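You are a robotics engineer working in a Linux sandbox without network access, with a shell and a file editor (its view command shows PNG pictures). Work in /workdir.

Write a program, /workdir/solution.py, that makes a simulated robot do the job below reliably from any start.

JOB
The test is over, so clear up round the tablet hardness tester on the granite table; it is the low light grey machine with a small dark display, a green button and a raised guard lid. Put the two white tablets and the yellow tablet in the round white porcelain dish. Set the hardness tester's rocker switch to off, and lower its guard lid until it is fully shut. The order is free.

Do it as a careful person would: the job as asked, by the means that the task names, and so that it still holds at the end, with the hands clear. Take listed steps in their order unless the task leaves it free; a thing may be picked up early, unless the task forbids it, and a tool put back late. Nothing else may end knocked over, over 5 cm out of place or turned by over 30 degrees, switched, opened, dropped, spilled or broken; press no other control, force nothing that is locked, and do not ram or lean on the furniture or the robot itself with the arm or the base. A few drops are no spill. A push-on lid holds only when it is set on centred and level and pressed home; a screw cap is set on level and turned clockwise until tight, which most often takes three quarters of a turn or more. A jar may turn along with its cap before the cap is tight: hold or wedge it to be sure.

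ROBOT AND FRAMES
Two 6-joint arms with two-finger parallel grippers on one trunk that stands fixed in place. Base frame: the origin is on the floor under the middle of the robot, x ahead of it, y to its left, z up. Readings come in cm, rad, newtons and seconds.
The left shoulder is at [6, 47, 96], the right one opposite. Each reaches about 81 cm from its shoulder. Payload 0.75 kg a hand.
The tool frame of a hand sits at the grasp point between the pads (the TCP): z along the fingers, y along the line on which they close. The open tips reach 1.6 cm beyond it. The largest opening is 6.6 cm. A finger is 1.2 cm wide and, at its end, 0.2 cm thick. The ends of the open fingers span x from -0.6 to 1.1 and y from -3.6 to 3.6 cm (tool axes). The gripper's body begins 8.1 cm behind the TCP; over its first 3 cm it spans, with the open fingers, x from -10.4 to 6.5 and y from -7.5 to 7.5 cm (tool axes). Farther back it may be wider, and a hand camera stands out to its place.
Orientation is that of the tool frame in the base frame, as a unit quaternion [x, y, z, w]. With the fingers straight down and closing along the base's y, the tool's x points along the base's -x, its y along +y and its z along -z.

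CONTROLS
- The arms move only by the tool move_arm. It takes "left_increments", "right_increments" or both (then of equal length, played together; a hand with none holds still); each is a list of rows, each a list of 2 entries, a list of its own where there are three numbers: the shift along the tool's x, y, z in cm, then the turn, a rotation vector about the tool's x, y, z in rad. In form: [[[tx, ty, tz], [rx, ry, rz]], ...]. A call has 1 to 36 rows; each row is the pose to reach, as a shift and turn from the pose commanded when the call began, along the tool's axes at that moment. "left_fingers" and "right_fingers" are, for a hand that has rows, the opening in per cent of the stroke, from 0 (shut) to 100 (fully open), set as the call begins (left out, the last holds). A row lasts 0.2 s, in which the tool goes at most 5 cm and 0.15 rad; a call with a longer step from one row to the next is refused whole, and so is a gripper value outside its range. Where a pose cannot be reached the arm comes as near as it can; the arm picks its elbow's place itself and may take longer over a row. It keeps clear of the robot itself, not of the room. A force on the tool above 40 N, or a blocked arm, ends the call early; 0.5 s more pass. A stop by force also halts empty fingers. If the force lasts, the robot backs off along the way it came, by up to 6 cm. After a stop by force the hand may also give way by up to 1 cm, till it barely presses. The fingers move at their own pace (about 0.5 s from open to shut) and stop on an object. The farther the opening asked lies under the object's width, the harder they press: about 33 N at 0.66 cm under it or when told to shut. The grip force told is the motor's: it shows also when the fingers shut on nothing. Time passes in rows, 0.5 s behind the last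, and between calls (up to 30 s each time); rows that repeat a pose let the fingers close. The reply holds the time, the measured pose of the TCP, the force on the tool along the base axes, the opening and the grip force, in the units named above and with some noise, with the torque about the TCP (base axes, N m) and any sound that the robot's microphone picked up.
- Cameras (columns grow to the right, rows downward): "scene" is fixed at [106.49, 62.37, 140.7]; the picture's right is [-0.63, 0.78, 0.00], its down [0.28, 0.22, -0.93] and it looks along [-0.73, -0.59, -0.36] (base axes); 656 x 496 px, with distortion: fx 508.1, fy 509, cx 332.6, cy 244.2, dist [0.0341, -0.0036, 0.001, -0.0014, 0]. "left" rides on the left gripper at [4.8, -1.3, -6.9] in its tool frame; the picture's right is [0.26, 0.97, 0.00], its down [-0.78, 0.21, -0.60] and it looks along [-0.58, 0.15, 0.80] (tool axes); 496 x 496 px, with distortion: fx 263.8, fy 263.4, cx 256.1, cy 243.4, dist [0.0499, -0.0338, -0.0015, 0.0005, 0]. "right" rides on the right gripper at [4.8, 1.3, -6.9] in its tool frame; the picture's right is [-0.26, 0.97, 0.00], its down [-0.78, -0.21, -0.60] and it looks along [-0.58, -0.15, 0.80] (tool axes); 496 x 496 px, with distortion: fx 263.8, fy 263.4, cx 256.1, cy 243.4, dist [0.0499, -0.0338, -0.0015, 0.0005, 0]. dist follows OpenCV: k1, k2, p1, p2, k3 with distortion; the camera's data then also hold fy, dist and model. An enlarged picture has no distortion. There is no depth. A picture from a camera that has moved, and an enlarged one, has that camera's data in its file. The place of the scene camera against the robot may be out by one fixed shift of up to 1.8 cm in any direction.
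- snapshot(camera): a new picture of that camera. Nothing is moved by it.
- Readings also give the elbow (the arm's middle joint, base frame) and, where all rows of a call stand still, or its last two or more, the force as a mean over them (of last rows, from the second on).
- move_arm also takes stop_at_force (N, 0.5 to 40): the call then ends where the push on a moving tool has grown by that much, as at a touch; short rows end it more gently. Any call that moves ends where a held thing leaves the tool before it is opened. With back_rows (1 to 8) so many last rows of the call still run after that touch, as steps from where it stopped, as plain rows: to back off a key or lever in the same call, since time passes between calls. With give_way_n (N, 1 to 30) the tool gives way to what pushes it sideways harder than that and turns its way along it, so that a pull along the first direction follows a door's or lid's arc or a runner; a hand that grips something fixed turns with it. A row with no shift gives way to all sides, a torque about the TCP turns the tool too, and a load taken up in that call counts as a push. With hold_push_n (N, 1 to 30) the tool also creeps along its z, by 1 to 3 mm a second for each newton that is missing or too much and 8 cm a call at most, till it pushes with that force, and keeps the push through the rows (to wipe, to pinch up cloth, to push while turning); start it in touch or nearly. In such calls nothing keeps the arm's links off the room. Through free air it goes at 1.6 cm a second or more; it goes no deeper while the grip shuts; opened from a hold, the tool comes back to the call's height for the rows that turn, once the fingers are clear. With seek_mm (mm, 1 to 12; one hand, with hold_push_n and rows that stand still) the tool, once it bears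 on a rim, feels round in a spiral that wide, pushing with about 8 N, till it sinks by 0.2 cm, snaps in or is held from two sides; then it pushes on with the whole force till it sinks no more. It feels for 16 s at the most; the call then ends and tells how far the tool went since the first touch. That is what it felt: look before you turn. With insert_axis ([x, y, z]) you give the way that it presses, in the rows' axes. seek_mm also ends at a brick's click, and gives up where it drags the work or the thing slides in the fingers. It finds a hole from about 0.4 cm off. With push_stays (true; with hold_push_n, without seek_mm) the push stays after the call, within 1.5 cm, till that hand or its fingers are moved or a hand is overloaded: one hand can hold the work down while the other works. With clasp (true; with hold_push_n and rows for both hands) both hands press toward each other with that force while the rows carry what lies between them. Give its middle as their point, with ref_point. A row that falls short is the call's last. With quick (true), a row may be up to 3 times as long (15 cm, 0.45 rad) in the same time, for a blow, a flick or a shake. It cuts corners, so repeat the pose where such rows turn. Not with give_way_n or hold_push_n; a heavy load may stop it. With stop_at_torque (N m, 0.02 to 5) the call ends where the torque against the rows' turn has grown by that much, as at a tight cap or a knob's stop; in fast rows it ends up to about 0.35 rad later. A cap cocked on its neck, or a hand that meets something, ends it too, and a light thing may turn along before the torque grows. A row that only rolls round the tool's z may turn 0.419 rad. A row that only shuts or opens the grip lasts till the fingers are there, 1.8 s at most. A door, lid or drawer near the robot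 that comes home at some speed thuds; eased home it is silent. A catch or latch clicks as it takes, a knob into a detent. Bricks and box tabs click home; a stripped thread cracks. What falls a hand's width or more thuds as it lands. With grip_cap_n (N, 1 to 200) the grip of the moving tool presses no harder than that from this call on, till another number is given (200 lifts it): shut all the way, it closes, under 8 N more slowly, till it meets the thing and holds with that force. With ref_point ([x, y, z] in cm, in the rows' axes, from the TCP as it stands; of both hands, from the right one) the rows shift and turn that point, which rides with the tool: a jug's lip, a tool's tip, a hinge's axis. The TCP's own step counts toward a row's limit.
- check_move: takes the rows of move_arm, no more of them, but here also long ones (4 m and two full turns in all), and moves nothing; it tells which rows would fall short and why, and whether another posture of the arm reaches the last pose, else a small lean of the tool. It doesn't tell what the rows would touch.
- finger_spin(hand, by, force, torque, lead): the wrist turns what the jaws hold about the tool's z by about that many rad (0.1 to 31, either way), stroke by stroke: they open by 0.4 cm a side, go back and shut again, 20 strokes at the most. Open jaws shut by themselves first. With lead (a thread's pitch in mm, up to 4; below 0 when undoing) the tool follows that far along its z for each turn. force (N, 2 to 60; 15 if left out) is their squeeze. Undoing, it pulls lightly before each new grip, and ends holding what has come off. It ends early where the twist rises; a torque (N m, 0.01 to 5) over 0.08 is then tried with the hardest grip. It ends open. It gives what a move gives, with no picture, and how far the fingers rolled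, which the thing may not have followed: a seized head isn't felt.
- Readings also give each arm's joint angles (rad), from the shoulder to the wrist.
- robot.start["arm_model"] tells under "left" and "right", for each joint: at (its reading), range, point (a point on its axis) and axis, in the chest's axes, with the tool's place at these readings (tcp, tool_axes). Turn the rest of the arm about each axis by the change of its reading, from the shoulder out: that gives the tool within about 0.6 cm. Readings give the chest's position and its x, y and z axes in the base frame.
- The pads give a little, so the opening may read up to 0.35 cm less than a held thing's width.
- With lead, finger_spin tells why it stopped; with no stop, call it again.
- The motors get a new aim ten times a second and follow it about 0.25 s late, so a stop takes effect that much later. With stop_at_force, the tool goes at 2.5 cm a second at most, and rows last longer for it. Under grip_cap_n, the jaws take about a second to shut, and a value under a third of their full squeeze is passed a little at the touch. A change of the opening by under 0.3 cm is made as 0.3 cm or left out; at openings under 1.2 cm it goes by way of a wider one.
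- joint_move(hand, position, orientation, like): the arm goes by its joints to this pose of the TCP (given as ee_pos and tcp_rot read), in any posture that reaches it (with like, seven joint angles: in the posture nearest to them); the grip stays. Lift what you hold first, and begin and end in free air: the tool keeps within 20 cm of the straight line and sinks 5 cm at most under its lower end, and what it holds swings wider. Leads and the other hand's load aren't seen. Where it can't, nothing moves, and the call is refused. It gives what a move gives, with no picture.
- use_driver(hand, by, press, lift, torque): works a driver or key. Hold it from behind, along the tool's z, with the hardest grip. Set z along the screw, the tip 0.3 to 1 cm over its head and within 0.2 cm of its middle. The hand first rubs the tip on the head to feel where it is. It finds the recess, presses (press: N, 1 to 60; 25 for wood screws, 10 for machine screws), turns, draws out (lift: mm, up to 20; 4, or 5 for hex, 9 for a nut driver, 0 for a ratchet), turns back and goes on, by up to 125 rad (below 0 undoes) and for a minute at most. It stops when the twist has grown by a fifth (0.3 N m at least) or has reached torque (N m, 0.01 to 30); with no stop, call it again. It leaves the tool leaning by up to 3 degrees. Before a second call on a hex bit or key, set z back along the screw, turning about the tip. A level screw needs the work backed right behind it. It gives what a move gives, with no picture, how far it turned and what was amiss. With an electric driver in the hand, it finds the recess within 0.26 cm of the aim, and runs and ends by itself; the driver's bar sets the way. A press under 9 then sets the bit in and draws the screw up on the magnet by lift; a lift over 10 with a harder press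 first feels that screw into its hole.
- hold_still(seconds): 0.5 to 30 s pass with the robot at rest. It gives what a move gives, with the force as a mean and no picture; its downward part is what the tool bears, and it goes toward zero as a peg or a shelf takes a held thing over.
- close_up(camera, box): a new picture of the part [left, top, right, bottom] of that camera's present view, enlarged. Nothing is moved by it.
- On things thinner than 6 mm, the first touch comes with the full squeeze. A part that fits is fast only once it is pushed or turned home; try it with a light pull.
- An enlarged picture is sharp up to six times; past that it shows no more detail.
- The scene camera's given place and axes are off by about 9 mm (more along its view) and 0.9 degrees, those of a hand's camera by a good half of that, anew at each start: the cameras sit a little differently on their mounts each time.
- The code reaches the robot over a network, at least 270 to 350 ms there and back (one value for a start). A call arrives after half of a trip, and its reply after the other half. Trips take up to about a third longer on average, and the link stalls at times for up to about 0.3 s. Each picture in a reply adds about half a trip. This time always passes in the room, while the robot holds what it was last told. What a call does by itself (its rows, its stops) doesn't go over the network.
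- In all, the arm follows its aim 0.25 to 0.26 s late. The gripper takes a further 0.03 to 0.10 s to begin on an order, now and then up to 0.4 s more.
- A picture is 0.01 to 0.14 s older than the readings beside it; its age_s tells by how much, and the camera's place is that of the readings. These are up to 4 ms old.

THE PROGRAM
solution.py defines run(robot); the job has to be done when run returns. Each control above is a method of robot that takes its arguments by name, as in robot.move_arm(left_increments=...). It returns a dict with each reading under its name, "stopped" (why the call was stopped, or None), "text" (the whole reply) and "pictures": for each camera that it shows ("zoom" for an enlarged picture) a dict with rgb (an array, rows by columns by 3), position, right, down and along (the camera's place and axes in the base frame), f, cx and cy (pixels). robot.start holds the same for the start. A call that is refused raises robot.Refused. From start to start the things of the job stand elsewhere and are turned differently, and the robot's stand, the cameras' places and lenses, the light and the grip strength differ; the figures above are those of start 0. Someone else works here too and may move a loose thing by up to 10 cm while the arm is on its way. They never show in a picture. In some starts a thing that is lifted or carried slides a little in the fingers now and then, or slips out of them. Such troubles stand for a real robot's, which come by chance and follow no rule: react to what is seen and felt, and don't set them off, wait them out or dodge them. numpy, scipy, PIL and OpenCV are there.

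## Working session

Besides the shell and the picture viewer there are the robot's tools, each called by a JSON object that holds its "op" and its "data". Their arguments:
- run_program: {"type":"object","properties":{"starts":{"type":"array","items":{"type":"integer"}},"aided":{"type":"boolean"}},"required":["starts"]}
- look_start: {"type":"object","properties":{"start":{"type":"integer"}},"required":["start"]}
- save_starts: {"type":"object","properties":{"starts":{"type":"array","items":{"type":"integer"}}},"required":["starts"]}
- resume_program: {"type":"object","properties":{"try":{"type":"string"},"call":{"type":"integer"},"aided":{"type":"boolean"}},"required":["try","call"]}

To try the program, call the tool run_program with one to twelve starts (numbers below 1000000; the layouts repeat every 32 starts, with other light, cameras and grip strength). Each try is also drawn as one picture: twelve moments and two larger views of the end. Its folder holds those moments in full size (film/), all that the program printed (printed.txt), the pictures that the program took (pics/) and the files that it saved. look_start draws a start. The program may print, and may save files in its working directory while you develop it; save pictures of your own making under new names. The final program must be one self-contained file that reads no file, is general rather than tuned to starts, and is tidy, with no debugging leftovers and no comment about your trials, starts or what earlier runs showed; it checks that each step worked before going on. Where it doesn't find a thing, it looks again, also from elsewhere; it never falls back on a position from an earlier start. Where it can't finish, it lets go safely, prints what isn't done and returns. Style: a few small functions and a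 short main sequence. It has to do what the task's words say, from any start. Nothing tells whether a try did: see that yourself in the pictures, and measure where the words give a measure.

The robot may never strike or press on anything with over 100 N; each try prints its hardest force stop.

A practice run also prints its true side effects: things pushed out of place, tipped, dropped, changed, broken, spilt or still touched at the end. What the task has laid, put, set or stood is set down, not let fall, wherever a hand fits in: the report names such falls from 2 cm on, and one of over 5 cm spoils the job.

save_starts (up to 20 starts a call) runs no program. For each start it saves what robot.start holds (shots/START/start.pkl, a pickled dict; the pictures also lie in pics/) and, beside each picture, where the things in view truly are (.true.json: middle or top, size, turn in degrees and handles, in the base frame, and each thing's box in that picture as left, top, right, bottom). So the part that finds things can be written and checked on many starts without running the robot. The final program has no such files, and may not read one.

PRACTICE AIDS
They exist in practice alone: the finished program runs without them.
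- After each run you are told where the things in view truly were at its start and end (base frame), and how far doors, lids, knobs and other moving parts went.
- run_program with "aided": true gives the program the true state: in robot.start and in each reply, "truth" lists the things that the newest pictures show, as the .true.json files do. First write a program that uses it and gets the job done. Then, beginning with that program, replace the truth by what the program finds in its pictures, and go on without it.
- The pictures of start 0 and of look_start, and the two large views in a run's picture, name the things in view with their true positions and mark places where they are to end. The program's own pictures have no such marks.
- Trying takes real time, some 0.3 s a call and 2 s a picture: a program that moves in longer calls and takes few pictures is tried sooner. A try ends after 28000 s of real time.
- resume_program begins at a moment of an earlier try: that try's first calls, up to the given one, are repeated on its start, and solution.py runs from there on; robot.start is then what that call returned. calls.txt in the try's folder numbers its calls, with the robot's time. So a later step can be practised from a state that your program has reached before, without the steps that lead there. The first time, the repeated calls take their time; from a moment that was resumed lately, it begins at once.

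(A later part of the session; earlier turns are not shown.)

```bash
cd /workdir/dev; cat src/b_tester.py src/c_table.py
```

```text
# ---------------------------------------------------------------- the tester
# Its frame has the base's axes when it faces the robot, and its origin in the middle of the sloping panel.

PANEL_Z = TABLE_Z + 5.54
PANEL = frame(turn=(0, -np.arctan2(6, 7), 0))  # x up the slope, y to the left, z out of the panel
SWITCH = np.array([0.4, -10.0, 0.0])  # on the panel
BUTTON = np.array([0.2, -5.45, 0.2])
DISPLAY = np.array([0.0, 0.48, 0.0])


def rectangle(middle, half_x, half_y):
    return carry(PANEL, middle + np.array([[1, 1, 0], [1, -1, 0], [-1, -1, 0], [-1, 1, 0], [1, 1, 0]]) * [half_x, half_y, 0])


CONTROL_EDGES = np.vstack([outline(rectangle(SWITCH, 1.75, 1.2), 0.4, 0.3),
                           outline(rectangle(BUTTON, 0.8, 0.77), 0.5, 0.4),
                           outline(rectangle(DISPLAY, 1.35, 3.24), 0.4, 0.8)])
PANEL_EDGES = np.vstack([CONTROL_EDGES, outline(rectangle(np.zeros(3), 4.21, 12.18)[::-1], 0.7, 0.3)])


def panel_guesses(view):
    """Poses of the tester, in the camera's frame, that put a dark switch and display beside a green spot."""
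    green = view.rgb[..., 1] - view.rgb[..., [0, 2]].max(axis=2) > 22
    _, _, sizes, middles = cv2.connectedComponentsWithStats(green.astype(np.uint8))
    dark = carry(PANEL, [SWITCH + (x, y, 0) for x in (-1.3, 0, 1.3) for y in (-0.7, 0.7)]
                 + [DISPLAY + (x, y, 0) for x in (-0.9, 0.9) for y in (-2.6, 0, 2.6)])
    light = carry(PANEL, [(x, y, 0) for x in (-2.6, 2.8) for y in (-10, -5, 0, 3)]
                  + [(x, y, 0) for x in (-0.5, 1) for y in (-11.7, -8.1, -3.4, 4.4)])
    button, camera, guesses = carry(PANEL, BUTTON), np.linalg.inv(view.pose), []
    for pixel in middles[1:][sizes[1:, 4] > 15]:
        seen = carry(camera, view.at_height(pixel, PANEL_Z + button[2]))
        for yaw, scale in product(np.radians(np.arange(-36, 37, 3)), np.arange(0.8, 1.25, 0.04)):
            model = camera @ frame(turn=(0, 0, yaw))
            model[:3, 3] = seen * scale - model[:3, :3] @ button
            score = np.nan_to_num(view.shade(view.pixels(light, model))).mean() \
                - np.nan_to_num(view.shade(view.pixels(dark, model)), nan=255).mean()
            guesses.append((score, model))
    return [model for score, model in sorted(guesses, key=lambda guess: -guess[0])[:3] if score > 50]


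def find_panel(view):
    """The tester's pose in the camera's frame, or None."""
    for model in panel_guesses(view):
        pixels_per_cm = view.focal[0] / np.linalg.norm(model[:3, 3])
        model, _ = fit_outline(view, CONTROL_EDGES, model, [0.6 * pixels_per_cm, 3], turn=0.03)
        model, met = fit_outline(view, PANEL_EDGES, model, [0.6 * pixels_per_cm, 4, 2.5, 2], turn=0.1, bloom=0.3)
        if met[:len(CONTROL_EDGES)].mean() > 0.6 and met[len(CONTROL_EDGES):].mean() > 0.5:
            return model
    return None


def calibrate_joints(arm, sightings):
    """Find the joints' reading errors that make all views of the panel agree. Returns the tester's pose."""
    def tester(x):
        return frame((x[6], x[7], PANEL_Z), (0, 0, x[8]))

    def cost(x):
        arm.offsets = x[:6]
        errors = [between(tester(x), view.pose @ model) for view, model in sightings]
        return np.concatenate([np.append(e[:3, 3] / 0.1, turn_of(e) / (0.006, 0.015, 0.006)) for e in errors] + [x[:6] / OFFSET_SPREAD])

    view, model = sightings[-1]
    start = np.concatenate([arm.offsets, (view.pose @ model)[:2, 3], [0]])
    x = least_squares(cost, start, loss="soft_l1", f_scale=2).x
    arm.offsets = x[:6]
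    return tester(x)


# ---------------------------------------------------------------- finding things on the table
# A round thing is given by rings (radius, height); the first is its widest.

TABLET = np.array([[0.8, 0.48], [0.8, 0.12], [0.675, 0.6]])
DISH = np.array([[3.98, 3.18]])


def circle(count):
    angles = np.arange(count) * 2 * np.pi / count
    return np.column_stack([np.cos(angles), np.sin(angles), np.zeros(count)])


def bright_discs(view, rings, middle, half, least):
    """Places on the table, within `half` of `middle`, that look like the round thing; the best first."""
    (radius, height), step = rings[0], 0.15
    x, y = np.add(half, radius + 1)
    places = np.moveaxis(np.mgrid[-x:x:step, -y:y:step, 0:1], 0, -1)[:, :, 0] + middle
    shade = view.shade(view.pixels(places + (0, 0, height)))
    score = 0
    for way in circle(24)[:, :2] / step:
        inner, outer = (np.roll(shade, -np.rint(way * r).astype(int), (0, 1)) for r in (radius - 0.35, radius + 0.55))
        score = score + np.tanh(np.maximum(np.nan_to_num(inner - outer), 0) / 45) / 24
    score = gaussian_filter(score, 1) * (abs(places - middle)[..., :2] <= half).all(axis=-1)
    peaks = (score == maximum_filter(score, int(2 * radius / step))) & (score > least)
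    return places[peaks][np.argsort(-score[peaks])]


def measure(view, rings, place, least, slack):
    """The foot of the round thing near a place, its height up to `slack` off; None if less than `least` of its outline shows."""
    camera, ways = view.pose, circle(40)
    slant = (place - camera[:3, 3]) / (camera[2, 3] - place[2])
    radius, height = rings[np.argmax(rings[:, 0] + np.outer(ways @ slant, rings[:, 1]), axis=1)].T
    points, along = ways * radius[:, None] + np.outer(height, (0, 0, 1)), 0.02 * np.cross((0, 0, 1), ways)
    scale = view.focal[0] / np.linalg.norm(place - camera[:3, 3])
    model, met = fit_outline(view, np.stack([points - along, points + along], axis=1), between(camera, frame(place)),
                             [max(0.4 * scale, 5), max(0.15 * scale, 4), max(0.07 * scale, 3)], shift=np.array([1, 1, slack]))
    foot = (camera @ model)[:3, 3]
    measure.met = met.mean()
    return foot if met.mean() >= least and abs(foot[2] - place[2]) < 1.2 else None
```

```bash
cd /workdir/dev; cat src/d_job.py src/z_dev.py; cat show.py
```

```text
# ---------------------------------------------------------------- work at the tester (right arm)
# Looks are (fingertips, heading, lean); all but SEARCH are in the tester's frame.

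SEARCH = [((36, -22, 114), 15, 30), ((36, -34, 114), 5, 30), ((34, -12, 114), 30, 30), ((32, -24, 118), 20, 15),
          ((36, -46, 114), -5, 30)]
PANEL_LOOKS = {
    "right": [((-11, -4, 11), 15, 0), ((-9, -3, 9), 30, 25), ((-12, -3, 7), 10, 10), ((-12, -5, 13), 20, 15),
              ((-9, -1, 6), 0, 25), ((-9, -6, 8), 35, 35), ((-10, 2, 8), 10, 25)],
    "left": [((-13, 16, 12), -50, 30), ((-12, 12, 9), -50, 15), ((-15, 11, 10), -40, 25), ((-7, 11, 6), -35, 35),
             ((-9, 9, 7), -30, 35), ((-8, 14, 8), -45, 35), ((-10, 6, 8), -20, 40)]}
HINGE = np.array([16.23, 0, 7.46])
LID_FRONT = HINGE + (-11.4, -4.8, 0.8)  # on top of the shut lid, beside its handle


def at_tester(arm, tester, tips, heading, lean):
    return arm.pointing(carry(tester, tips), heading + np.degrees(turn_of(tester)[2]), lean)


def calibrate(arm, tester):
    """Look at the panel from several sides, to calibrate the arm and its camera. Returns the tester's pose."""
    views, sightings = [], []
    for look in PANEL_LOOKS[arm.side]:
        arm.move(at_tester(arm, tester, *look))
        views.append(arm.look())
        model = find_panel(views[-1])
        if model is not None:
            sightings.append((views[-1], model))
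        if len(views) >= 4 and calibrate_camera(arm, views) and len(sightings) >= 3:
            break
    if len(sightings) < 2:
        raise Trouble(f"the {arm.side} camera does not see the tester's panel")
    return calibrate_joints(arm, sightings)


def find_tester(arm):
    """Search for the tester's panel and return the tester's pose."""
    for look in SEARCH:
        arm.move(arm.pointing(*look))
        view = arm.look()
        model = find_panel(view)
        if model is not None:
            pose = view.pose @ model
            return calibrate(arm, frame((*pose[:2, 3], PANEL_Z), (0, 0, turn_of(pose)[2])))
    raise Trouble("the hardness tester was not found")


def line_up(arm, touch, way):
    """Bring the shut fingers to 1 cm before a pose of first touch. Returns whether they are on the line."""
    near = shifted(touch, -way)
    for tolerance in (0.2, 0.25, 0.4):
        if arm.move(shifted(touch, -4 * way), opening=0) and arm.move(near, step=1):
            if np.linalg.norm(np.cross(arm.tips - carry(near, TIP), way)) < tolerance:
                return True
    return False


def press_till_click(arm, touch, way):
    """Press along `way` from a pose of first touch, harder each time, until a click is heard."""
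    for depth in (1.0, 1.6, 2.2, 3.0, 3.0):
        if "click" not in arm.sounds and line_up(arm, touch, way):
            arm.move(shifted(touch, depth * way), step=0.4, free=False)
            arm.move(shifted(touch, -4 * way), step=1.5, free=False)
    return "click" in arm.sounds


def switch_off(arm, tester):
    """Press the rocker's lower end, the one without the mark."""
    arm.sounds = ""
    touch = at_tester(arm, tester, carry(PANEL, SWITCH + (-1.3, 0, 0.95)), 0, 43)
    return press_till_click(arm, touch, -(tester @ PANEL)[:3, 2])


def shut_lid(arm, tester):
    """Come round behind the raised lid, lead it down along its arc, and press it home into its catch."""
    def on_lid(angle):
        tips, share = carry(frame(HINGE, (0, np.radians(angle), 0)), (-8.5, -4, 0.2)), min(angle / 60, 1)
        return at_tester(arm, tester, tips, 50 + 10 * share, 35 + 25 * share)

    arm.sounds = ""
    for _ in range(2):
        approach = [at_tester(arm, tester, (-3, -18, 21), 45, 50), on_lid(85) @ frame((0, 0, -6)), on_lid(85)]
        led = all(arm.move(pose, opening=0) for pose in approach) \
            and all(arm.move(on_lid(angle), step=0.6, free=False) for angle in (68, 52, 36, 20, 8))
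        arm.move(arm.pose @ frame((0, 0, -5)), free=False)
        if led and press_till_click(arm, at_tester(arm, tester, LID_FRONT, 40, 28), np.array([0, 0, -1])):
            return True
    return False


# ---------------------------------------------------------------- work on the table (left arm)

OPENING, RELEASE = 3.2, 1.95  # of the fingers, round a tablet and to let it go
CARRY_HEIGHT = 4.5  # of the fingertips over the table: just over the dish's rim
DISH_FLOOR, DISH_TOP = 0.4, 3.2
SLOTS = np.array([[1.0, 0, 0], [-0.5, 0.85, 0], [-0.5, -0.85, 0]])  # in the dish; x is the hand's heading
# In the tester's frame: the points looked at in a survey, and boxes round what stands on the table for good.
SURVEY = [(-1, 26), (-1, 50), (8, 50), (8, 26), (16, 28), (16, 50)]
FIXTURES = np.array([[(-4.5, -14, -9), (19.5, 14, 4)], [(3, -14, -9), (19.5, 9, 11.5)],
                     [(22, -99, -9), (99, 99, 7.5)], [(22, -99, -9), (99, 11, 16)]])


class Table:
    """What the left arm knows of the table: the tester's pose and the feet of the dish and of the loose tablets."""

    def __init__(self, tester):
        self.tester, self.dish, self.tablets = tester, None, []

    def spot(self, x, y):
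        return carry(self.tester, (x, y, TABLE_Z - PANEL_Z))

    def dish_gap(self, points):
        """The least gap between points and the dish's wall, inside or outside."""
        height = points[:, 2] - TABLE_Z
        wall = np.interp(height, (DISH_FLOOR, DISH_TOP), (1.8, 3.9))
        return np.maximum(abs(distance(points, self.dish) - wall), height - DISH_TOP).min()

    def gap(self, points):
        """The least gap between points and all that stands on the table."""
        local = carry(np.linalg.inv(self.tester), points)
        gaps = [np.maximum(low - local, local - high).max(axis=1).min() for low, high in FIXTURES]
        gaps += [np.maximum(distance(points, foot) - 0.8, points[:, 2] - foot[2] - 0.6).min() for foot in self.tablets]
        return min(*gaps, self.dish_gap(points))


def hand_points(pose, opening):
    """Points on the outside of the fingers, the camera and the gripper's body."""
    fingers = [TIP + (x * (0.5 + 0.23 * up), y * (opening / 2 + 0.13 + 0.36 * up), -up)
               for up, x, y in product(np.arange(0, 7, 0.25), (-1, 0, 1), (-1, 1))]
    camera, body = product((3, 7.8), (-4, 1), [-5.6]), product((-10.4, -2, 6.5), (-7.5, 0, 7.5), [-8.1])
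    return carry(pose, [*fingers, *camera, *body])


def distance(first, second):
    return np.linalg.norm(np.subtract(first, second)[..., :2], axis=-1)


def look_for(arm, rings, place, least, slack):
    """The foot of the round thing near a place, from an enlarged view; None if it is not there."""
    radius, height = rings[0]
    view = arm.look_closely(place + (0, 0, height), radius + 2)
    for found in bright_discs(view, rings, place, (2.5, 2.5), 0.75 * least)[:2]:
        foot = measure(view, rings, found, least, slack)
        if foot is not None:
            return foot
    return None


def note_things(arm, table):
    """Enter what the present view shows of the dish and of tablets outside it, each confirmed by an enlarged view."""
    view, middle, half = arm.look(), table.spot(10, 41), (15.5, 29)
    for place in bright_discs(view, DISH, middle, half, 0.5)[:2]:
        if table.dish is None and measure(view, DISH, place, 0.6, 0.02) is not None:
            table.dish = look_for(arm, DISH, place, 0.6, 0.1)
    for place in bright_discs(view, TABLET, middle, half, 0.72)[:6]:
        known = any(distance(place, tablet) < 1.4 for tablet in table.tablets)
        if not known and measure(view, TABLET, place, 0.8, 0.02) is not None:
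            foot = look_for(arm, TABLET, place, 0.8, 1)
            if foot is not None:
                table.tablets.append(foot)
    if table.dish is not None:
        table.tablets = [tablet for tablet in table.tablets if distance(tablet, table.dish) > 2.6]


def survey(arm, table, wanted, swerve):
    """Look over the table until the dish and so many tablets are found. `swerve` turns the line of sight."""
    table.dish, table.tablets = None, []
    spots = [table.spot(*spot) for spot in SURVEY]
    for spot in spots:
        arm.move(arm.pointing(spot, arm.bearing(spot) + swerve, 2, back=20))
        note_things(arm, table)
        if table.dish is not None and len(table.tablets) >= wanted:
            break


def posture(arm, table, point, opening, swerve=0):
    """The heading and lean, as upright as the reach allows, with which the hand has room at a point."""
    best, bearing = (np.inf, 0, 0), arm.bearing(point)
    for turn, lean in product(range(-70, 71, 10), range(9, 58, 3)):
        pose, cost = tool_pose(point, bearing + turn, lean), lean + 0.15 * abs(turn - swerve)
        if cost < best[0] and arm.reaches(pose) and arm.reaches(shifted(pose, (0, 0, TABLE_Z + CARRY_HEIGHT - point[2]))):
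            room = table.gap(hand_points(pose, opening))
            best = min(best, (cost + 60 * max(0.7 - room, 0), bearing + turn, lean))
    if best[0] > 120:
        raise Trouble(f"the hand cannot get to {np.round(point)}")
    return best[1:]


def grasp_pose(foot, heading, lean):
    """The pose in which the pads cover the side of a tablet and the fingers' lowest corner meets the table."""
    behind = np.clip(0.6 - 0.016 * lean, 0.1, 0.5)
    return tool_pose(carry(frame(foot, (0, 0, np.radians(heading))), (-behind, 0, 0)), heading, lean) @ frame((-0.5, 0, 0))


def holds_tablet(arm):
    return 1.15 < arm.width < 1.8


def rise(arm, height=CARRY_HEIGHT):
    """Lift the fingertips straight up to a height over the table."""
    arm.move(shifted(arm.pose, (0, 0, max(TABLE_Z + height - arm.tips[2], 0))), step=1.2, free=False)


def pick_up(arm, table, foot, swerve):
    """Take the tablet that was seen at `foot`. Returns the pose in which it was gripped, or None."""
    heading, lean = posture(arm, table, foot + (0, 0, 0.2), OPENING, swerve)
    hover = grasp_pose(foot, heading, lean) @ frame((0, 0, -5.5 / np.cos(np.radians(lean))))
    on_course = arm.move(hover, opening=OPENING)
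    for height, free in ((1.5, True), (0.1, False)):
        foot = look_for(arm, TABLET, foot, 0.65, 1) if on_course else None
        on_course = foot is not None and arm.move(shifted(grasp_pose(foot, heading, lean), (0, 0, height)), 0.6, free)
    if on_course:
        arm.grip(0, grip_cap_n=12)
    gripped = arm.pose
    rise(arm)
    return gripped if holds_tablet(arm) else None


def set_down(arm, pose):
    """Lower the held tablet to a pose and let go. Returns whether it was held until then."""
    above = shifted(pose, (0, 0, TABLE_Z + CARRY_HEIGHT - carry(pose, TIP)[2]))
    if not (arm.move(above, step=1.2) and arm.move(pose, step=0.7, free=False) and holds_tablet(arm)):
        rise(arm)
        return False
    arm.grip(RELEASE)
    rise(arm, CARRY_HEIGHT + 1)
    return True


def release_pose(table, slot, heading, lean):
    """The lowest pose over a slot of the dish in which the fingers keep off its rim."""
    place = carry(frame(table.dish, (0, 0, np.radians(heading))), slot)
    poses = [grasp_pose(place + (0, 0, DISH_FLOOR + gap), heading, lean) for gap in np.arange(0.2, 1.2, 0.1)]
    return next((pose for pose in poses if table.dish_gap(hand_points(pose, RELEASE)) > 0.22), poses[-1])


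def put_in_dish(arm, table, slot):
    """Carry the held tablet over the dish, look where exactly that stands, and set the tablet in."""
    for swerve in (0, 0, 0, 25, -25, 0):
        if not holds_tablet(arm):
            break
        if table.dish is None:
            survey(arm, table, 0, swerve)
            continue
        heading, lean = posture(arm, table, table.dish + (0, 0, 1.5), RELEASE, swerve)
        if arm.move(grasp_pose(table.dish + (0, 0, CARRY_HEIGHT), heading, lean), step=1.5):
            table.dish = look_for(arm, DISH, table.dish, 0.35, 0.02)
            if table.dish is not None and set_down(arm, release_pose(table, slot, heading, lean)):
                return True
    return False


def clear_tablets(arm, tester):
    """Put tablets in the dish until three are in and a whole survey shows none left."""
    table, placed = Table(calibrate(arm, tester)), 0
    for swerve in (0, 0, 0, 25, -25, 0, 25, -25):
        survey(arm, table, max(3 - placed, 1), swerve)
        if placed >= 3 and table.dish is not None and not table.tablets:
            return True
        while table.tablets and table.dish is not None:
            gripped = attempt(pick_up, arm, table, table.tablets.pop(0), swerve)
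            if gripped is not None and attempt(put_in_dish, arm, table, SLOTS[placed % 3]):
                placed += 1
            elif gripped is not None and holds_tablet(arm):
                set_down(arm, gripped)
    print(f"{placed} tablets were set in the dish.")
    return False


# ---------------------------------------------------------------- the job

def attempt(step, arm, *arguments):
    """The result of a step, or None if it cannot go on."""
    try:
        return step(arm, *arguments)
    except (Trouble, arm.robot.Refused) as reason:
        print(f"Cannot {step.__name__.replace('_', ' ')}: {reason}")
        return None


def withdraw(arm):
    if arm.tips[2] < TABLE_Z + 12:
        arm.move(arm.pose @ frame((0, 0, -7)), free=False)
    return arm.move(arm.home) or arm.move(arm.home)


def run(robot):
    left, right = Arm(robot, "left"), Arm(robot, "right")
    tester = attempt(find_tester, right)
    found = tester is not None
    done = {"switch off": found and attempt(switch_off, right, tester),
            "guard lid shut": found and attempt(shut_lid, right, tester),
            "right hand clear": attempt(withdraw, right),
            "tablets in the dish": found and attempt(clear_tablets, left, tester),
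            "left hand clear": attempt(withdraw, left)}
    missing = [part for part, result in done.items() if not result]
    print("Not done or not confirmed: " + ", ".join(missing) if missing else "Done.")


# ---- development only
import pickle, time
np.set_printoptions(suppress=True, precision=2, linewidth=170)
LOG=[]
class Spy:
    def __init__(s,robot): s._r=robot; s.start=robot.start; s.Refused=robot.Refused; s.n=0; s.last=robot.start
    def __getattr__(s,name):
        f=getattr(s._r,name)
        def g(**kw):
            r=f(**kw); s.n+=1; s.last=r
            LOG.append(dict(n=s.n,call=name,kw=kw,reply={k:(v if k!='pictures' else {c:{a:b for a,b in p.items() if a!='rgb'} for c,p in v.items()}) for k,v in r.items()}))
            X=[l for l in r['text'].split('\n') if l and not l.startswith(('left_','right_','chest','t:','left j','right j'))]
            if r.get('stopped') or (X and X!=['heard: click'] and name not in('snapshot','close_up')) or (name in('snapshot','close_up') and r.get('heard')): print('   #%d'%s.n,r.get('stopped'),X)
            return r
        return g
_send=Arm.send
def send(s,aims,opening=None,**o):
    q0=s.q; d=_send(s,aims,opening,**o)
    s.force=np.array(LOG[-1]['reply'][s.side+'_force']); LOG[-1].update(side=s.side,aim=aims[-1],q=s.q,q0=q0,heading=s.heading,bias=s.bias,tips=s.tips,offsets=s.offsets,mount=s.mount)
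    return d
Arm.send=send
_view=View.__init__
def view_init(s,p,arm):
    _view(s,p,arm); s.n=len(LOG)
    if LOG: LOG[-1].update(side=arm.side,q=s.q,offsets=arm.offsets,mount=arm.mount,cam=s.pose)
View.__init__=view_init
def truth(robot,name):
    r=robot.last if robot.last.get('truth') else robot.start
    return [t for t in r['truth'] if name in t['name']]
def devrun(f):
    def run(robot):
        try: f(Spy(robot))
        finally: pickle.dump(LOG,open('log.pkl','wb'))
    return run

_move=Arm.move
def move(s,target,step=3.0,free=True,**o):
    d=_move(s,target,step,free,**o)
    import sys as _s
    LOG[-1].update(free=free,target=target,err=s.tips-carry(target,TIP),who=_s._getframe(1).f_code.co_name+':%d'%_s._getframe(1).f_lineno)
    return d
Arm.move=move
_measure=measure
def measure(view,rings,place,least,slack):
    r=_measure(view,rings,place,least,slack)
    LOG[view.n-1].setdefault('meas',[]).append((len(rings),place,r,measure.met)); return r
_cc=calibrate_camera
def calibrate_camera(arm,views):
    r=_cc(arm,views); LOG[-1].update(camcal=(r,arm.mount[:3,3].copy()))
    if not r: print('camcal failed',arm.side,len(views))
    return r
_fp=find_panel
def find_panel(v):
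    r=_fp(v); LOG[-1].update(panel=r)
    return r
run=devrun(run)
import pickle,sys,numpy as np
np.set_printoptions(suppress=True, precision=2, linewidth=200)
L=pickle.load(open(f'/workdir/runs/{sys.argv[1]}/log.pkl','rb')); a=int(sys.argv[2]) if len(sys.argv)>2 else 0; b=int(sys.argv[3]) if len(sys.argv)>3 else 9999
for l in L:
    if not a<=l['n']<=b: continue
    r=l['reply']
    if l['call']=='move_arm':
        s=l['side']; print(l['n'],l.get('who','grip'),l['tips'],'err',l.get('err'),'F',np.round(r[s+'_force']).astype(int),'w',r[s+'_width'],r['stopped'] or '',r.get('heard',''))
    elif l['call'] in('snapshot','close_up'):
        print(l['n'],l['call'],*['%s%s m%.2f'%('TD'[k==1],x if x is not None else '-%s'%p[:2],m) for k,p,x,m in l.get('meas',[])])
    else: print(l['n'],l['call'],r['stopped'])
```

```bash
cd /workdir/dev; python3 show.py 013_start50 10 60; cat ../runs/013_start50/printed.txt | head -30; ls ../runs/013_start50
```

```text
10 calibrate:467 [ 41.48 -14.73 105.7 ] err [ 0.02 -0.06  0.16] F [ 0  2 -8] w 6.59  
11 snapshot
12 line_up:495 [ 47.72 -19.42  95.5 ] err [ 0.01  0.15 -0.22] F [1 3 8] w 0.0  
13 line_up:495 [ 49.5  -19.7   93.44] err [-0.15 -0.14  0.  ] F [-13  -9   1] w 0.0  
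14 press_till_click:505 [ 50.58 -19.4   92.39] err [-0.38  0.16  0.48] F [0 1 3] w 0.08 stopped in row 8 (right hand): the force on the tool passed its limit at 40 N (the readings are from after the stop); the commanded pose is now the measured one click
15 press_till_click:506 [ 47.69 -19.58  96.81] err [-0.01 -0.    1.09] F [13 11 -3] w 0.0  
16 withdraw:726 [ 42.77 -19.99 102.69] err [-0.08 -0.29  0.82] F [ 9 10 -2] w 0.0  
17 joint_move None
18 withdraw:727 [ 29.65 -47.02 114.18] err [-0.09  0.02 -0.08] F [-11   2 -13] w 0.0  
19 joint_move None
20 calibrate:467 [ 38.27   6.58 104.38] err [-0.19  0.21 -0.16] F [-11  13  -7] w 6.59  
21 snapshot
22 calibrate:467 [ 39.54   2.33 101.57] err [ 0.06 -0.05  0.03] F [-13  21  -9] w 6.59  
23 snapshot
24 calibrate:467 [ 36.53   1.4  102.94] err [0.05 0.04 0.4 ] F [ 13 -20   7] w 6.59  
25 snapshot
26 calibrate:467 [44.43  1.38 98.01] err [-0.06 -0.03 -0.53] F [ 2 -5  7] w 6.59  
27 snapshot
28 survey:613 [ 48.62  18.   106.38] err [ 0.01  0.03 -0.03] F [-20  14 -12] w 6.59  
29 snapshot D[57.23 16.91 87.11] m1.00 T[60.3  29.79 86.99] m1.00 T-[76.65 16.4 ] m0.70 T-[76.95 21.2 ] m0.38
30 close_up D[57.33 16.93 87.06] m1.00
31 close_up T[60.19 29.72 87.14] m1.00
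32 survey:613 [ 52.75  39.32 107.06] err [-0.03 -0.09  0.11] F [-5 -1 -1] w 6.59  
33 snapshot T[54.43 38.8  87.02] m1.00 T[65.53 41.82 87.  ] m1.00 T-[70.8 40.1] m0.47 T[71.35 41.98 87.  ] m0.80 T-[79.95 58.4 ] m0.65
34 close_up T[54.43 38.86 87.17] m1.00
35 close_up T[65.59 41.89 86.95] m1.00
36 close_up T-[70.7 40. ] m0.30 T-[70.85 42.1 ] m0.28
37 pick_up:651 [59.45 30.05 92.76] err [0.06 0.08 0.04] F [-22   8  -3] w 3.2  
38 close_up T[59.75 29.7  87.16] m1.00
39 pick_up:654 [59.8  29.74 88.82] err [0.01 0.05 0.08] F [ 6 -1  6] w 3.2  
40 close_up T[59.79 29.62 87.16] m1.00
41 pick_up:654 [59.81 29.58 87.36] err [-0.01 -0.04  0.02] F [3 0 8] w 3.2  
42 grip [60.   30.03 87.33] err None F [-1  2  7] w 1.48  
43 rise:644 [60.01 29.96 91.9 ] err [ 0.01 -0.06  0.4 ] F [-2  1 -9] w 1.48  
44 put_in_dish:689 [57.38 16.9  91.59] err [-0.06  0.04 -0.11] F [-23  14  -3] w 1.48  
45 close_up D[57.41 16.89 87.04] m0.65
46 set_down:665 [58.25 16.27 91.39] err [-0.13 -0.05 -0.11] F [-25  16  -5] w 1.48  
47 set_down:665 [58.52 16.29 87.79] err [ 0.13 -0.03  0.02] F [ 9 -5  8] w 1.48  
48 grip [58.48 16.34 87.74] err None F [-17   8   0] w 1.99  
49 rise:644 [58.53 16.33 93.11] err [ 0.05 -0.01  0.61] F [-4  2 -8] w 1.99  
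50 pick_up:651 [53.93 38.99 93.39] err [ 0.32 -0.01  0.64] F [20 -4  1] w 3.2  
51 close_up T[54.62 38.8  87.13] m1.00
52 pick_up:654 [54.68 38.9  88.25] err [ 0.02  0.11 -0.46] F [4 0 7] w 3.2  
53 close_up T[54.68 38.75 87.18] m1.00
54 pick_up:654 [54.66 38.71 87.34] err [-0.06 -0.04 -0.02] F [0 1 7] w 3.2  
55 grip [54.79 39.35 87.31] err None F [-7  6  6] w 1.48  
56 rise:644 [54.67 39.1  91.84] err [-0.12 -0.25  0.34] F [-1  1 -9] w 1.48  
57 put_in_dish:689 [57.38 16.72 91.67] err [-0.14 -0.1  -0.  ] F [-23  15  -6] w 1.48  
58 close_up D[57.53 16.92 87.05] m0.65
59 set_down:665 [57.74 17.75 92.  ] err [ 0.11 -0.09  0.5 ] F [ 27 -16   4] w 1.48  
60 set_down:665 [57.61 17.94 87.94] err [-0.02  0.09 -0.35] F [ 5 -4  7] w 1.48  
   #14 stopped in row 8 (right hand): the force on the tool passed its limit at 40 N (the readings are from after the stop); the commanded pose is now the measured one ['heard: click', 'stops so far: 1, the hardest at 40 N', 'stopped in row 8 (right hand): the force on the tool passed its limit at 40 N (the readings are from after the stop); the commanded pose is now the measured one']
   #15 None ['stops so far: 1, the hardest at 40 N']
Cannot shut lid: [ 67. -13. 108.] is out of the right arm's reach
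   #16 None ['stops so far: 1, the hardest at 40 N']
   #17 None ['stops so far: 1, the hardest at 40 N']
   #18 None ['stops so far: 1, the hardest at 40 N']
   #19 None ['stops so far: 1, the hardest at 40 N']
   #20 None ['stops so far: 1, the hardest at 40 N']
   #22 None ['stops so far: 1, the hardest at 40 N']
   #24 None ['stops so far: 1, the hardest at 40 N']
   #26 None ['stops so far: 1, the hardest at 40 N']
   #28 None ['stops so far: 1, the hardest at 40 N']
   #32 None ['stops so far: 1, the hardest at 40 N']
   #37 None ['stops so far: 1, the hardest at 40 N']
   #39 None ['stops so far: 1, the hardest at 40 N']
   #41 None ['stops so far: 1, the hardest at 40 N']
   #42 None ['stops so far: 1, the hardest at 40 N']
   #43 None ['stops so far: 1, the hardest at 40 N']
   #44 None ['stops so far: 1, the hardest at 40 N']
   #46 None ['stops so far: 1, the hardest at 40 N']
   #47 None ['stops so far: 1, the hardest at 40 N']
   #48 None ['stops so far: 1, the hardest at 40 N']
   #49 None ['stops so far: 1, the hardest at 40 N']
   #50 None ['stops so far: 1, the hardest at 40 N']
   #52 None ['stops so far: 1, the hardest at 40 N']
   #54 None ['stops so far: 1, the hardest at 40 N']
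   #55 None ['stops so far: 1, the hardest at 40 N']
   #56 None ['stops so far: 1, the hardest at 40 N']
   #57 None ['stops so far: 1, the hardest at 40 N']
   #59 None ['stops so far: 1, the hardest at 40 N']
calls.txt
film
film.png
log.pkl
pics
printed.txt
solution.py
```

```bash
cd /workdir/dev; python3 show.py 013_start44 10 40; cat util.py
```

```text
10 calibrate:467 [ 41.43 -17.15 105.67] err [-0.17 -0.15  0.13] F [ 0  2 -8] w 6.6  
11 snapshot
12 line_up:495 [ 48.26 -18.55  95.45] err [ 0.17  0.12 -0.27] F [1 0 5] w 0.0  
13 line_up:495 [ 50.   -18.55  93.6 ] err [-0.04  0.07  0.16] F [-10  -8   1] w 0.0  
14 press_till_click:505 [ 50.91 -18.56  92.18] err [-0.42  0.02  0.26] F [-26 -14   8] w 0.0  click
15 press_till_click:506 [ 48.06 -18.77  95.74] err [-0.02 -0.1   0.02] F [10  8 -4] w 0.0  
16 withdraw:726 [ 43.42 -19.08 100.88] err [ 0.13 -0.15  0.03] F [11 12 -2] w 0.0  
17 withdraw:727 [ 29.86 -47.21 114.08] err [ 0.12 -0.21 -0.17] F [ -9   1 -11] w 0.0  
18 joint_move None
19 calibrate:467 [ 38.22   7.31 104.53] err [-0.03  0.25 -0.01] F [-7 11 -4] w 6.6  
20 snapshot
21 calibrate:467 [ 39.26   2.91 101.51] err [-0.11 -0.18 -0.03] F [-15  21 -10] w 6.6  
22 snapshot
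23 calibrate:467 [ 36.36   2.18 102.79] err [-0.03  0.17  0.25] F [ 13 -20   6] w 6.6  
24 snapshot
25 calibrate:467 [44.2   2.36 98.06] err [-0.19  0.13 -0.48] F [ 0 -1  5] w 6.6  
26 snapshot
27 calibrate:467 [42.54  0.06 99.57] err [ 0.08 -0.11  0.03] F [-10  20  -6] w 6.6  
28 snapshot
29 calibrate:467 [ 43.28   5.24 101.08] err [-0.03  0.04  0.54] F [ 14 -17   3] w 6.6  
30 snapshot
31 calibrate:467 [41.49 -2.92 99.86] err [-0.05 -0.07 -0.68] F [-10  23  -6] w 6.6  
32 snapshot
33 survey:613 [ 48.75  17.92 106.58] err [0.17 0.06 0.02] F [-22  14 -14] w 6.6  
34 snapshot D[58.98 14.34 87.01] m1.00 T-[76.64 17.16] m0.75 T-[77.24 30.06] m0.45 T-[65.39 24.21] m0.55
35 close_up D[59.08 14.35 86.92] m1.00
36 survey:613 [ 51.78  39.64 107.04] err [-0.08  0.03  0.05] F [-20   3 -11] w 6.6  
37 snapshot T[53.66 37.52 86.99] m1.00 T[56.8  41.64 86.98] m1.00 T-[70.79 42.96] m0.47 T-[69.59 40.71] m0.60
38 close_up T[53.68 37.58 86.96] m1.00
39 close_up T[56.84 41.7  86.91] m1.00
40 survey:613 [ 57.46  39.94 106.61] err [0.03 0.07 0.04] F [-24   3 -12] w 6.6  
import json,cv2,numpy as np,glob,pickle
from scipy.spatial.transform import Rotation as Rot
def loadpic(f):
    f=f[:-4] if f.endswith('.png') else f
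    p=json.load(open(f+'.json')); p={k:(np.array(v,float) if isinstance(v,list) else v) for k,v in p.items()}
    p['rgb']=cv2.imread(f+'.png')[...,::-1].copy(); p['file']=f
    return p
def KD(p):
    return np.array([[p['f'],0,p['cx']],[0,p.get('fy',p['f']),p['cy']],[0,0,1.]]),np.array(p.get('dist',np.zeros(5)),float)
def camR(p): return Rot.from_matrix(np.stack([p['right'],p['down'],p['along']],1)).as_matrix()
def proj(p,X,R=None,c=None):
    R=camR(p) if R is None else R; c=p['position'] if c is None else c
    K,D=KD(p); Y=(np.asarray(X,float).reshape(-1,3)-c)@R
    return cv2.projectPoints(Y,np.zeros(3),np.zeros(3),K,D)[0].reshape(-1,2)
class Rb: pass
def robot_of(s):
    rb=Rb(); import os
    rb.start=pickle.load(open(f'/workdir/shots/{s}/start.pkl','rb')); return rb
np.set_printoptions(suppress=True, precision=2, linewidth=170)
```

```bash
cd /workdir/dev; python3 show.py 013_start45 26 140 | cut -c1-230
```

```text
26 line_up:495 [ 51.7   -9.94 102.07] err [-0.18  0.14  0.27] F [21 16  7] w 0.0  
27 line_up:495 [ 51.91 -10.12 104.42] err [ 0.04 -0.04 -0.38] F [-20 -16  -9] w 0.0  
28 line_up:495 [ 51.99 -10.13 102.1 ] err [ 0.11 -0.05  0.3 ] F [21 19  7] w 0.0  
29 press_till_click:505 [ 51.95 -10.15 101.21] err [ 0.08 -0.07  1.41] F [16 12 10] w 0.0  
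30 press_till_click:506 [ 51.73 -10.01 104.58] err [-0.14  0.07 -0.22] F [-19 -17 -11] w 0.0  
31 line_up:495 [ 51.71  -9.96 104.59] err [-0.16  0.12 -0.21] F [-11 -10  -3] w 0.0  
32 line_up:495 [ 51.87 -10.13 102.16] err [ 0.   -0.05  0.36] F [21 17  6] w 0.0  
33 press_till_click:505 [ 52.08 -10.11 100.74] err [ 0.21 -0.03  1.54] F [ 3  3 23] w 0.0  click
34 press_till_click:506 [ 52.01  -9.83 104.29] err [ 0.13  0.25 -0.51] F [-19 -16 -11] w 0.0  
35 withdraw:727 [ 29.89 -46.92 114.3 ] err [0.15 0.06 0.08] F [ 7  1 -1] w 0.0  
36 joint_move None
37 calibrate:467 [ 34.08  11.08 104.39] err [-0.12  0.22 -0.15] F [-7 11 -4] w 6.6  
38 snapshot
39 calibrate:467 [ 35.32   6.88 101.66] err [0.15 0.03 0.12] F [-11  15  -7] w 6.6  
40 snapshot
41 calibrate:467 [ 31.89   5.87 102.76] err [-0.27  0.    0.22] F [ 5 -8 -2] w 6.6  
42 snapshot
43 calibrate:467 [40.29  5.76 98.04] err [ 0.13 -0.04 -0.5 ] F [ 0 -3  6] w 6.6  
44 snapshot
45 calibrate:467 [38.09  3.74 99.65] err [-0.06 -0.08  0.11] F [-7 14 -5] w 6.6  
46 snapshot
47 calibrate:467 [ 39.13   8.89 100.65] err [-0.05  0.07  0.11] F [ 10 -14   2] w 6.6  
48 snapshot
49 calibrate:467 [ 37.17   0.78 100.44] err [ 0.05 -0.05 -0.1 ] F [-6 17 -4] w 6.6  
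50 snapshot
51 survey:613 [ 46.93  23.36 107.1 ] err [0.01 0.08 0.12] F [-20  11 -13] w 6.6  
52 snapshot D[50.56 22.99 86.93] m1.00 T[61.5  27.64 86.98] m1.00 T[63.38 22.8  86.98] m1.00 T-[64.78 29.88] m0.60 T-[71.53 25.08] m0.72 T-[64.78 34.38] m0.50 T-[71.53 29.28] m0.40
53 close_up D[50.66 23.02 86.75] m0.97
54 close_up T[61.96 27.74 86.31] m1.00
55 close_up T[63.84 22.81 86.4 ] m1.00
56 survey:613 [ 46.45  46.92 107.15] err [-0.14 -0.    0.16] F [16 -2  6] w 6.6  
57 snapshot T[51.23 44.51 86.98] m1.00 T-[64.78 48.18] m0.35 T-[65.08 49.68] m0.78
58 close_up T[51.42 44.55 86.49] m1.00
59 pick_up:651 [60.31 27.61 91.67] err [-0.03 -0.1  -0.3 ] F [-20   8  -3] w 3.2  
60 close_up T[61.83 27.82 86.61] m0.93
61 pick_up:654 [62.03 27.87 88.24] err [ 0.04  0.04 -0.03] F [-20   7   0] w 3.2  
62 close_up T-[62.63 28.92] m0.25
63 rise:644 [62.13 28.01 91.85] err [0.1  0.15 0.35] F [ 0  1 -8] w 3.2  
64 pick_up:651 [60.77 24.86 92.35] err [0.04 0.06 0.16] F [20 -7 -1] w 3.2  
65 close_up T[63.78 22.82 86.59] m0.97
66 pick_up:654 [63.93 22.6  88.2 ] err [-0.11 -0.06 -0.18] F [-13   5   1] w 3.2  
67 close_up T[63.78 22.87 86.65] m1.00
68 pick_up:654 [63.98 22.59 87.17] err [-0.05 -0.12  0.13] F [0 1 8] w 3.19  
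69 grip [64.1  22.5  87.15] err None F [-3 -1  5] w 1.48  
70 rise:644 [64.17 22.6  91.89] err [0.08 0.1  0.39] F [ 0  1 -8] w 1.47  
71 put_in_dish:689 [50.72 23.02 91.59] err [0.03 0.02 0.27] F [18 -9 -2] w 1.48  
72 close_up D[50.75 23.05 86.73] m0.72
73 set_down:665 [51.65 22.39 91.24] err [-0.02 -0.17 -0.26] F [-17  10  -4] w 1.48  
74 set_down:665 [51.6  22.68 87.75] err [-0.07  0.12 -0.05] F [ 1 -3  8] w 1.48  
75 grip [51.59 22.74 87.56] err None F [-3  0  4] w 1.98  
76 rise:644 [51.71 22.88 92.73] err [0.12 0.14 0.23] F [ 0  0 -9] w 1.98  
77 pick_up:651 [50.53 44.61 92.18] err [-0.05  0.01  0.12] F [18 -1  0] w 3.18  
78 close_up T[51.51 44.68 86.58] m1.00
79 pick_up:654 [51.54 44.85 87.95] err [-0.01  0.17 -0.21] F [2 0 6] w 3.18  
80 close_up T[51.58 44.68 86.6 ] m1.00
81 pick_up:654 [51.68 44.63 86.85] err [ 0.07 -0.05  0.08] F [ 3  2 10] w 3.17  
82 grip [51.68 44.14 86.81] err None F [ 1 -2  9] w 1.48  
83 rise:644 [51.74 44.11 91.72] err [ 0.06 -0.04  0.22] F [  0   1 -10] w 1.48  
84 put_in_dish:689 [50.76 22.91 91.29] err [-0.02 -0.13 -0.02] F [-12   7  -1] w 1.48  
85 close_up D[50.81 23.12 86.72] m0.70
86 set_down:665 [50.94 23.99 91.96] err [ 0.14 -0.1   0.46] F [16 -9 -1] w 1.48  
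87 set_down:665 [50.71 24.23 88.18] err [-0.1   0.14 -0.12] F [-1  1  6] w 1.48  
88 grip [50.66 24.24 88.02] err None F [0 1 5] w 1.98  
89 rise:644 [50.65 24.27 92.45] err [-0.01  0.04 -0.05] F [ 1  0 -8] w 1.98  
90 survey:613 [ 46.98  23.15 106.69] err [ 0.06 -0.12 -0.3 ] F [-20  12 -12] w 1.98  
91 snapshot D[50.61 23.4  86.92] m1.00 T[61.47 27.64 86.98] m0.88 T-[71.68 36.33] m0.42
92 close_up D[50.71 23.42 86.74] m1.00
93 close_up T[61.99 27.76 86.29] m0.82
94 pick_up:651 [60.25 27.85 91.75] err [-0.12  0.12 -0.19] F [-17   6   0] w 3.18  
95 close_up T[61.84 27.8  86.63] m1.00
96 pick_up:654 [61.93 27.85 88.38] err [-0.08  0.04  0.09] F [-19   7   0] w 3.18  
97 close_up T-[62.64 29.05] m0.23
98 rise:644 [62.16 27.98 91.93] err [0.23 0.14 0.43] F [ 0  0 -8] w 3.18  
99 survey:613 [ 46.98  23.24 107.45] err [ 0.06 -0.03  0.46] F [12 -6  2] w 3.18  
100 snapshot D[50.6  23.39 86.94] m1.00 T-[61.18 27.63] m0.78 T-[71.68 36.78] m0.35
101 close_up D[50.7  23.41 86.77] m1.00
102 survey:613 [ 46.55  46.97 106.82] err [-0.05  0.04 -0.17] F [19  0  8] w 3.18  
103 snapshot T[61.3  27.51 86.98] m1.00 T-[65.08 49.83] m0.75
104 close_up T[61.54 27.36 86.6 ] m1.00
105 pick_up:651 [60.29 27.41 91.79] err [ 0.1   0.06 -0.44] F [-21   9  -4] w 3.18  
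106 close_up T[61.82 27.82 86.66] m1.00
107 pick_up:654 [61.96 27.7  88.53] err [ 0.02 -0.12  0.24] F [-5  2  4] w 3.18  
108 close_up T-[63.22 28.92] m0.42 T[61.81 27.83 86.67] m0.80
109 pick_up:654 [61.81 27.86 86.96] err [-0.12  0.03  0.06] F [12 -5 14] w 3.15  
110 grip [61.79 27.59 86.97] err None F [ 2 -3  9] w 1.47  
111 rise:644 [61.76 27.78 91.6 ] err [-0.04  0.19  0.1 ] F [-1  1 -8] w 1.47  
112 put_in_dish:689 [50.69 23.37 91.41] err [-0.04 -0.03  0.07] F [20 -9  0] w 1.47  
113 close_up D[50.79 23.45 86.75] m0.72
114 set_down:665 [50.01 22.92 91.6 ] err [0.02 0.   0.1 ] F [17 -8  0] w 1.47  
115 set_down:665 [49.81 22.94 88.14] err [-0.17  0.03 -0.19] F [-3  2  6] w 1.48  
116 grip [49.88 22.85 88.17] err None F [-5  3  4] w 1.95  
117 rise:644 [49.71 22.85 92.31] err [-0.17  0.   -0.19] F [ 1  0 -8] w 1.98  
118 survey:613 [ 46.74  23.02 106.67] err [-0.09  0.03 -0.31] F [-14   9 -10] w 1.98  
119 snapshot D[50.09 23.59 86.95] m1.00 T-[71.83 24.93] m0.72 T-[71.53 60.78] m0.38
120 close_up D[50.17 23.65 86.78] m1.00
121 survey:613 [ 46.76  46.72 107.28] err [0.1  0.09 0.29] F [19 -2  9] w 1.98  
122 snapshot T-[65.68 45.33] m0.55
123 survey:613 [ 54.42  46.14 106.52] err [ 0.02  0.01 -0.37] F [-18   1  -8] w 1.98  
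124 snapshot T-[44.83 63.63] m0.50
125 survey:613 [ 51.52  22.97 106.4 ] err [-0.16 -0.07 -0.01] F [-20  12 -11] w 1.98  
126 snapshot T-[71.83 25.08] m0.75 T-[66.13 31.38] m0.47 T-[72.13 45.33] m0.62
127 survey:613 [ 57.15  24.49 105.67] err [ 0.12 -0.02  0.12] F [-21  10  -8] w 1.98  
128 snapshot T-[71.83 25.23] m0.68
129 survey:613 [ 58.51  44.42 105.99] err [-0.18 -0.05 -0.03] F [-20   1 -10] w 1.98  
130 snapshot T-[72.58 42.93] m0.30
131 withdraw:727 [ 29.71  47.1  114.44] err [-0.03  0.13  0.19] F [12 -2  7] w 1.98  
```

```bash
cd /workdir/dev; python3 show.py 013_start43 26 100 | cut -c1-250
```

```text
26 line_up:495 [ 53.25 -10.53 102.18] err [0.05 0.16 0.38] F [22 18  7] w 0.0  
27 press_till_click:505 [ 53.22 -10.77 100.98] err [ 0.02 -0.07  1.18] F [17 14  9] w 0.0  
28 press_till_click:506 [ 53.28 -10.72 104.27] err [ 0.08 -0.02 -0.53] F [-19 -16 -10] w 0.0  
29 line_up:495 [ 53.2  -10.86 104.75] err [ 0.   -0.16 -0.05] F [  0   0 -10] w 0.0  
30 line_up:495 [ 53.27 -10.8  101.97] err [ 0.07 -0.1   0.17] F [21 14  6] w 0.0  
31 press_till_click:505 [ 53.34 -10.68 100.58] err [0.14 0.02 1.38] F [ 5  2 22] w 0.0  click
32 press_till_click:506 [ 53.14 -10.6  104.22] err [-0.06  0.1  -0.58] F [-21 -16 -11] w 0.0  
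33 withdraw:727 [ 29.92 -47.05 114.17] err [ 0.18 -0.06 -0.06] F [ 2  1 -6] w 0.0  
34 joint_move None
35 calibrate:467 [ 35.47  10.37 104.52] err [-0.15  0.05 -0.02] F [-9 12 -4] w 6.6  
36 snapshot
37 calibrate:467 [ 36.54   6.42 101.53] err [-0.03  0.11 -0.01] F [-10  15  -6] w 6.6  
38 snapshot
39 calibrate:467 [ 33.59   5.28 102.56] err [ 0.02 -0.06  0.02] F [ 11 -17   4] w 6.6  
40 snapshot
41 calibrate:467 [41.58  5.4  98.28] err [ 0.02  0.15 -0.26] F [-2  2  5] w 6.6  
42 snapshot
43 calibrate:467 [39.59  3.11 99.72] err [ 0.06 -0.16  0.18] F [-9 14 -4] w 6.6  
44 snapshot
45 survey:613 [ 47.08  23.04 107.05] err [-0.    0.05  0.06] F [-19  10 -12] w 6.6  
46 snapshot D[51.29 21.86 87.09] m1.00 T[46.94 38.17 87.01] m1.00 T[61.2  44.51 86.99] m1.00 T-[72.52 25.05] m0.65 T-[72.52 38.85] m0.47 T-[70.42 37.2 ] m0.45 T-[54.97 24.  ] m0.57
47 close_up D[51.36 21.89 87.04] m1.00
48 close_up T[46.96 38.14 87.11] m1.00
49 close_up T[61.16 44.5  87.02] m1.00
50 survey:613 [ 46.17  46.49 107.31] err [-0.01 -0.14  0.32] F [16 -1  5] w 6.6  
51 snapshot T[51.42 44.78 87.  ] m1.00 T-[64.27 48.3 ] m0.60 T-[65.17 50.7 ] m0.55
52 close_up T[51.46 44.85 86.91] m1.00
53 pick_up:651 [46.1  38.46 92.47] err [-0.05  0.15 -0.22] F [1 0 7] w 3.19  
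54 close_up T[47.26 37.82 86.97] m1.00
55 pick_up:654 [47.24 37.76 88.44] err [-0.06 -0.05 -0.12] F [1 0 5] w 3.19  
56 close_up T[47.3  37.79 87.04] m1.00
57 pick_up:654 [47.41 37.81 87.25] err [0.07 0.02 0.03] F [0 0 8] w 3.19  
58 grip [47.42 37.9  87.23] err None F [-5  1  6] w 1.48  
59 rise:644 [47.46 38.02 91.61] err [0.05 0.13 0.11] F [ 2 -1 -9] w 1.48  
60 put_in_dish:689 [51.41 21.86 91.71] err [ 0.02 -0.02  0.1 ] F [-16   9  -4] w 1.48  
61 close_up D[51.5  21.65 87.05] m0.75
62 set_down:665 [52.39 21.14 91.61] err [-0.01 -0.01  0.11] F [-18  11  -3] w 1.48  
63 set_down:665 [52.37 21.08 87.72] err [-0.03 -0.06 -0.11] F [ 2 -1  8] w 1.48  
64 grip [52.34 21.1  87.72] err None F [-13   7   2] w 1.99  
65 rise:644 [52.44 21.09 92.65] err [ 0.1  -0.01  0.15] F [ 3 -2 -8] w 1.99  
66 pick_up:651 [59.7  44.63 92.55] err [ 0.16  0.06 -0.12] F [-16   0  -1] w 3.19  
67 close_up T[61.47 43.86 86.97] m1.00
68 pick_up:654 [61.51 43.74 88.69] err [-0.11 -0.11  0.07] F [-18   2   0] w 3.19  
69 close_up T-[61.37 45.26] m0.33 T[61.52 43.83 86.98] m0.78
70 pick_up:654 [61.65 43.94 87.33] err [-0.04  0.12  0.1 ] F [ 3 -1  9] w 3.18  
71 grip [61.65 43.4  87.32] err None F [-10  -2   6] w 1.51  
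72 rise:644 [61.68 43.67 91.57] err [0.04 0.27 0.07] F [ 2  0 -9] w 1.5  
73 put_in_dish:689 [51.57 21.68 91.6 ] err [ 0.04  0.05 -0.03] F [-17  10  -2] w 1.5  
74 close_up D[51.56 21.62 87.04] m0.75
75 set_down:665 [51.64 22.59 91.68] err [0.07 0.   0.18] F [ 20 -10   0] w 1.5  
76 set_down:665 [51.62 22.67 88.26] err [ 0.05  0.08 -0.06] F [ 2 -1  7] w 1.5  
77 grip [51.6  22.67 88.11] err None F [ 2 -1  6] w 1.89  
78 rise:644 [51.61 22.75 92.54] err [0.   0.08 0.04] F [ 2  0 -8] w 1.91  
79 pick_up:651 [50.64 44.87 92.46] err [ 0.   -0.02 -0.03] F [17 -2 -1] w 3.19  
80 close_up T[51.66 44.71 86.95] m1.00
81 pick_up:654 [51.45 44.69 88.24] err [-0.25 -0.02 -0.29] F [-6  0  5] w 3.19  
82 close_up T[51.72 44.68 87.03] m1.00
83 pick_up:654 [51.89 44.51 87.34] err [ 0.13 -0.16  0.13] F [-2 -1  5] w 3.19  
84 grip [51.94 44.62 87.23] err None F [1 0 6] w 1.48  
85 rise:644 [52.17 44.63 91.85] err [0.23 0.01 0.35] F [ 4  1 -7] w 1.48  
86 put_in_dish:689 [51.62 21.61 91.87] err [0.02 0.01 0.25] F [-16   9  -4] w 1.48  
87 close_up D[51.56 22.   87.06] m0.78
88 set_down:665 [50.76 21.4  91.51] err [ 0.01 -0.09  0.01] F [ 20 -11   0] w 1.48  
89 set_down:665 [50.72 21.44 88.41] err [-0.03 -0.05  0.08] F [ 1 -1  0] w 0.0 stopped in row 5 (left hand): the held thing left the tool; the commanded pose is now the measured one 
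90 rise:644 [50.82 21.37 93.01] err [ 0.1  -0.07  1.51] F [ 1  0 -8] w 0.0  
91 joint_move None
92 survey:613 [ 46.94  23.01 107.17] err [-0.14  0.02  0.18] F [-20  12 -12] w 0.0  
93 snapshot D[51.36 22.23 87.09] m1.00 T-[72.52 30.15] m0.40 T-[72.52 38.7 ] m0.47 T-[49.57 24.45] m0.28
94 close_up D[51.43 22.25 87.05] m1.00
95 survey:613 [ 46.08  46.67 107.02] err [-0.11  0.04  0.04] F [18  0  7] w 0.0  
96 snapshot T-[72.22 25.35] m0.70 T-[71.92 50.1 ] m0.45
97 survey:613 [ 54.46  46.84 106.83] err [-0.01 -0.09 -0.12] F [-24  -1 -12] w 0.0  
98 snapshot
99 survey:613 [ 53.12  24.64 106.5 ] err [ 0.2  -0.08 -0.06] F [-14   7  -7] w 0.0  
100 snapshot T-[72.37 25.05] m0.62
```

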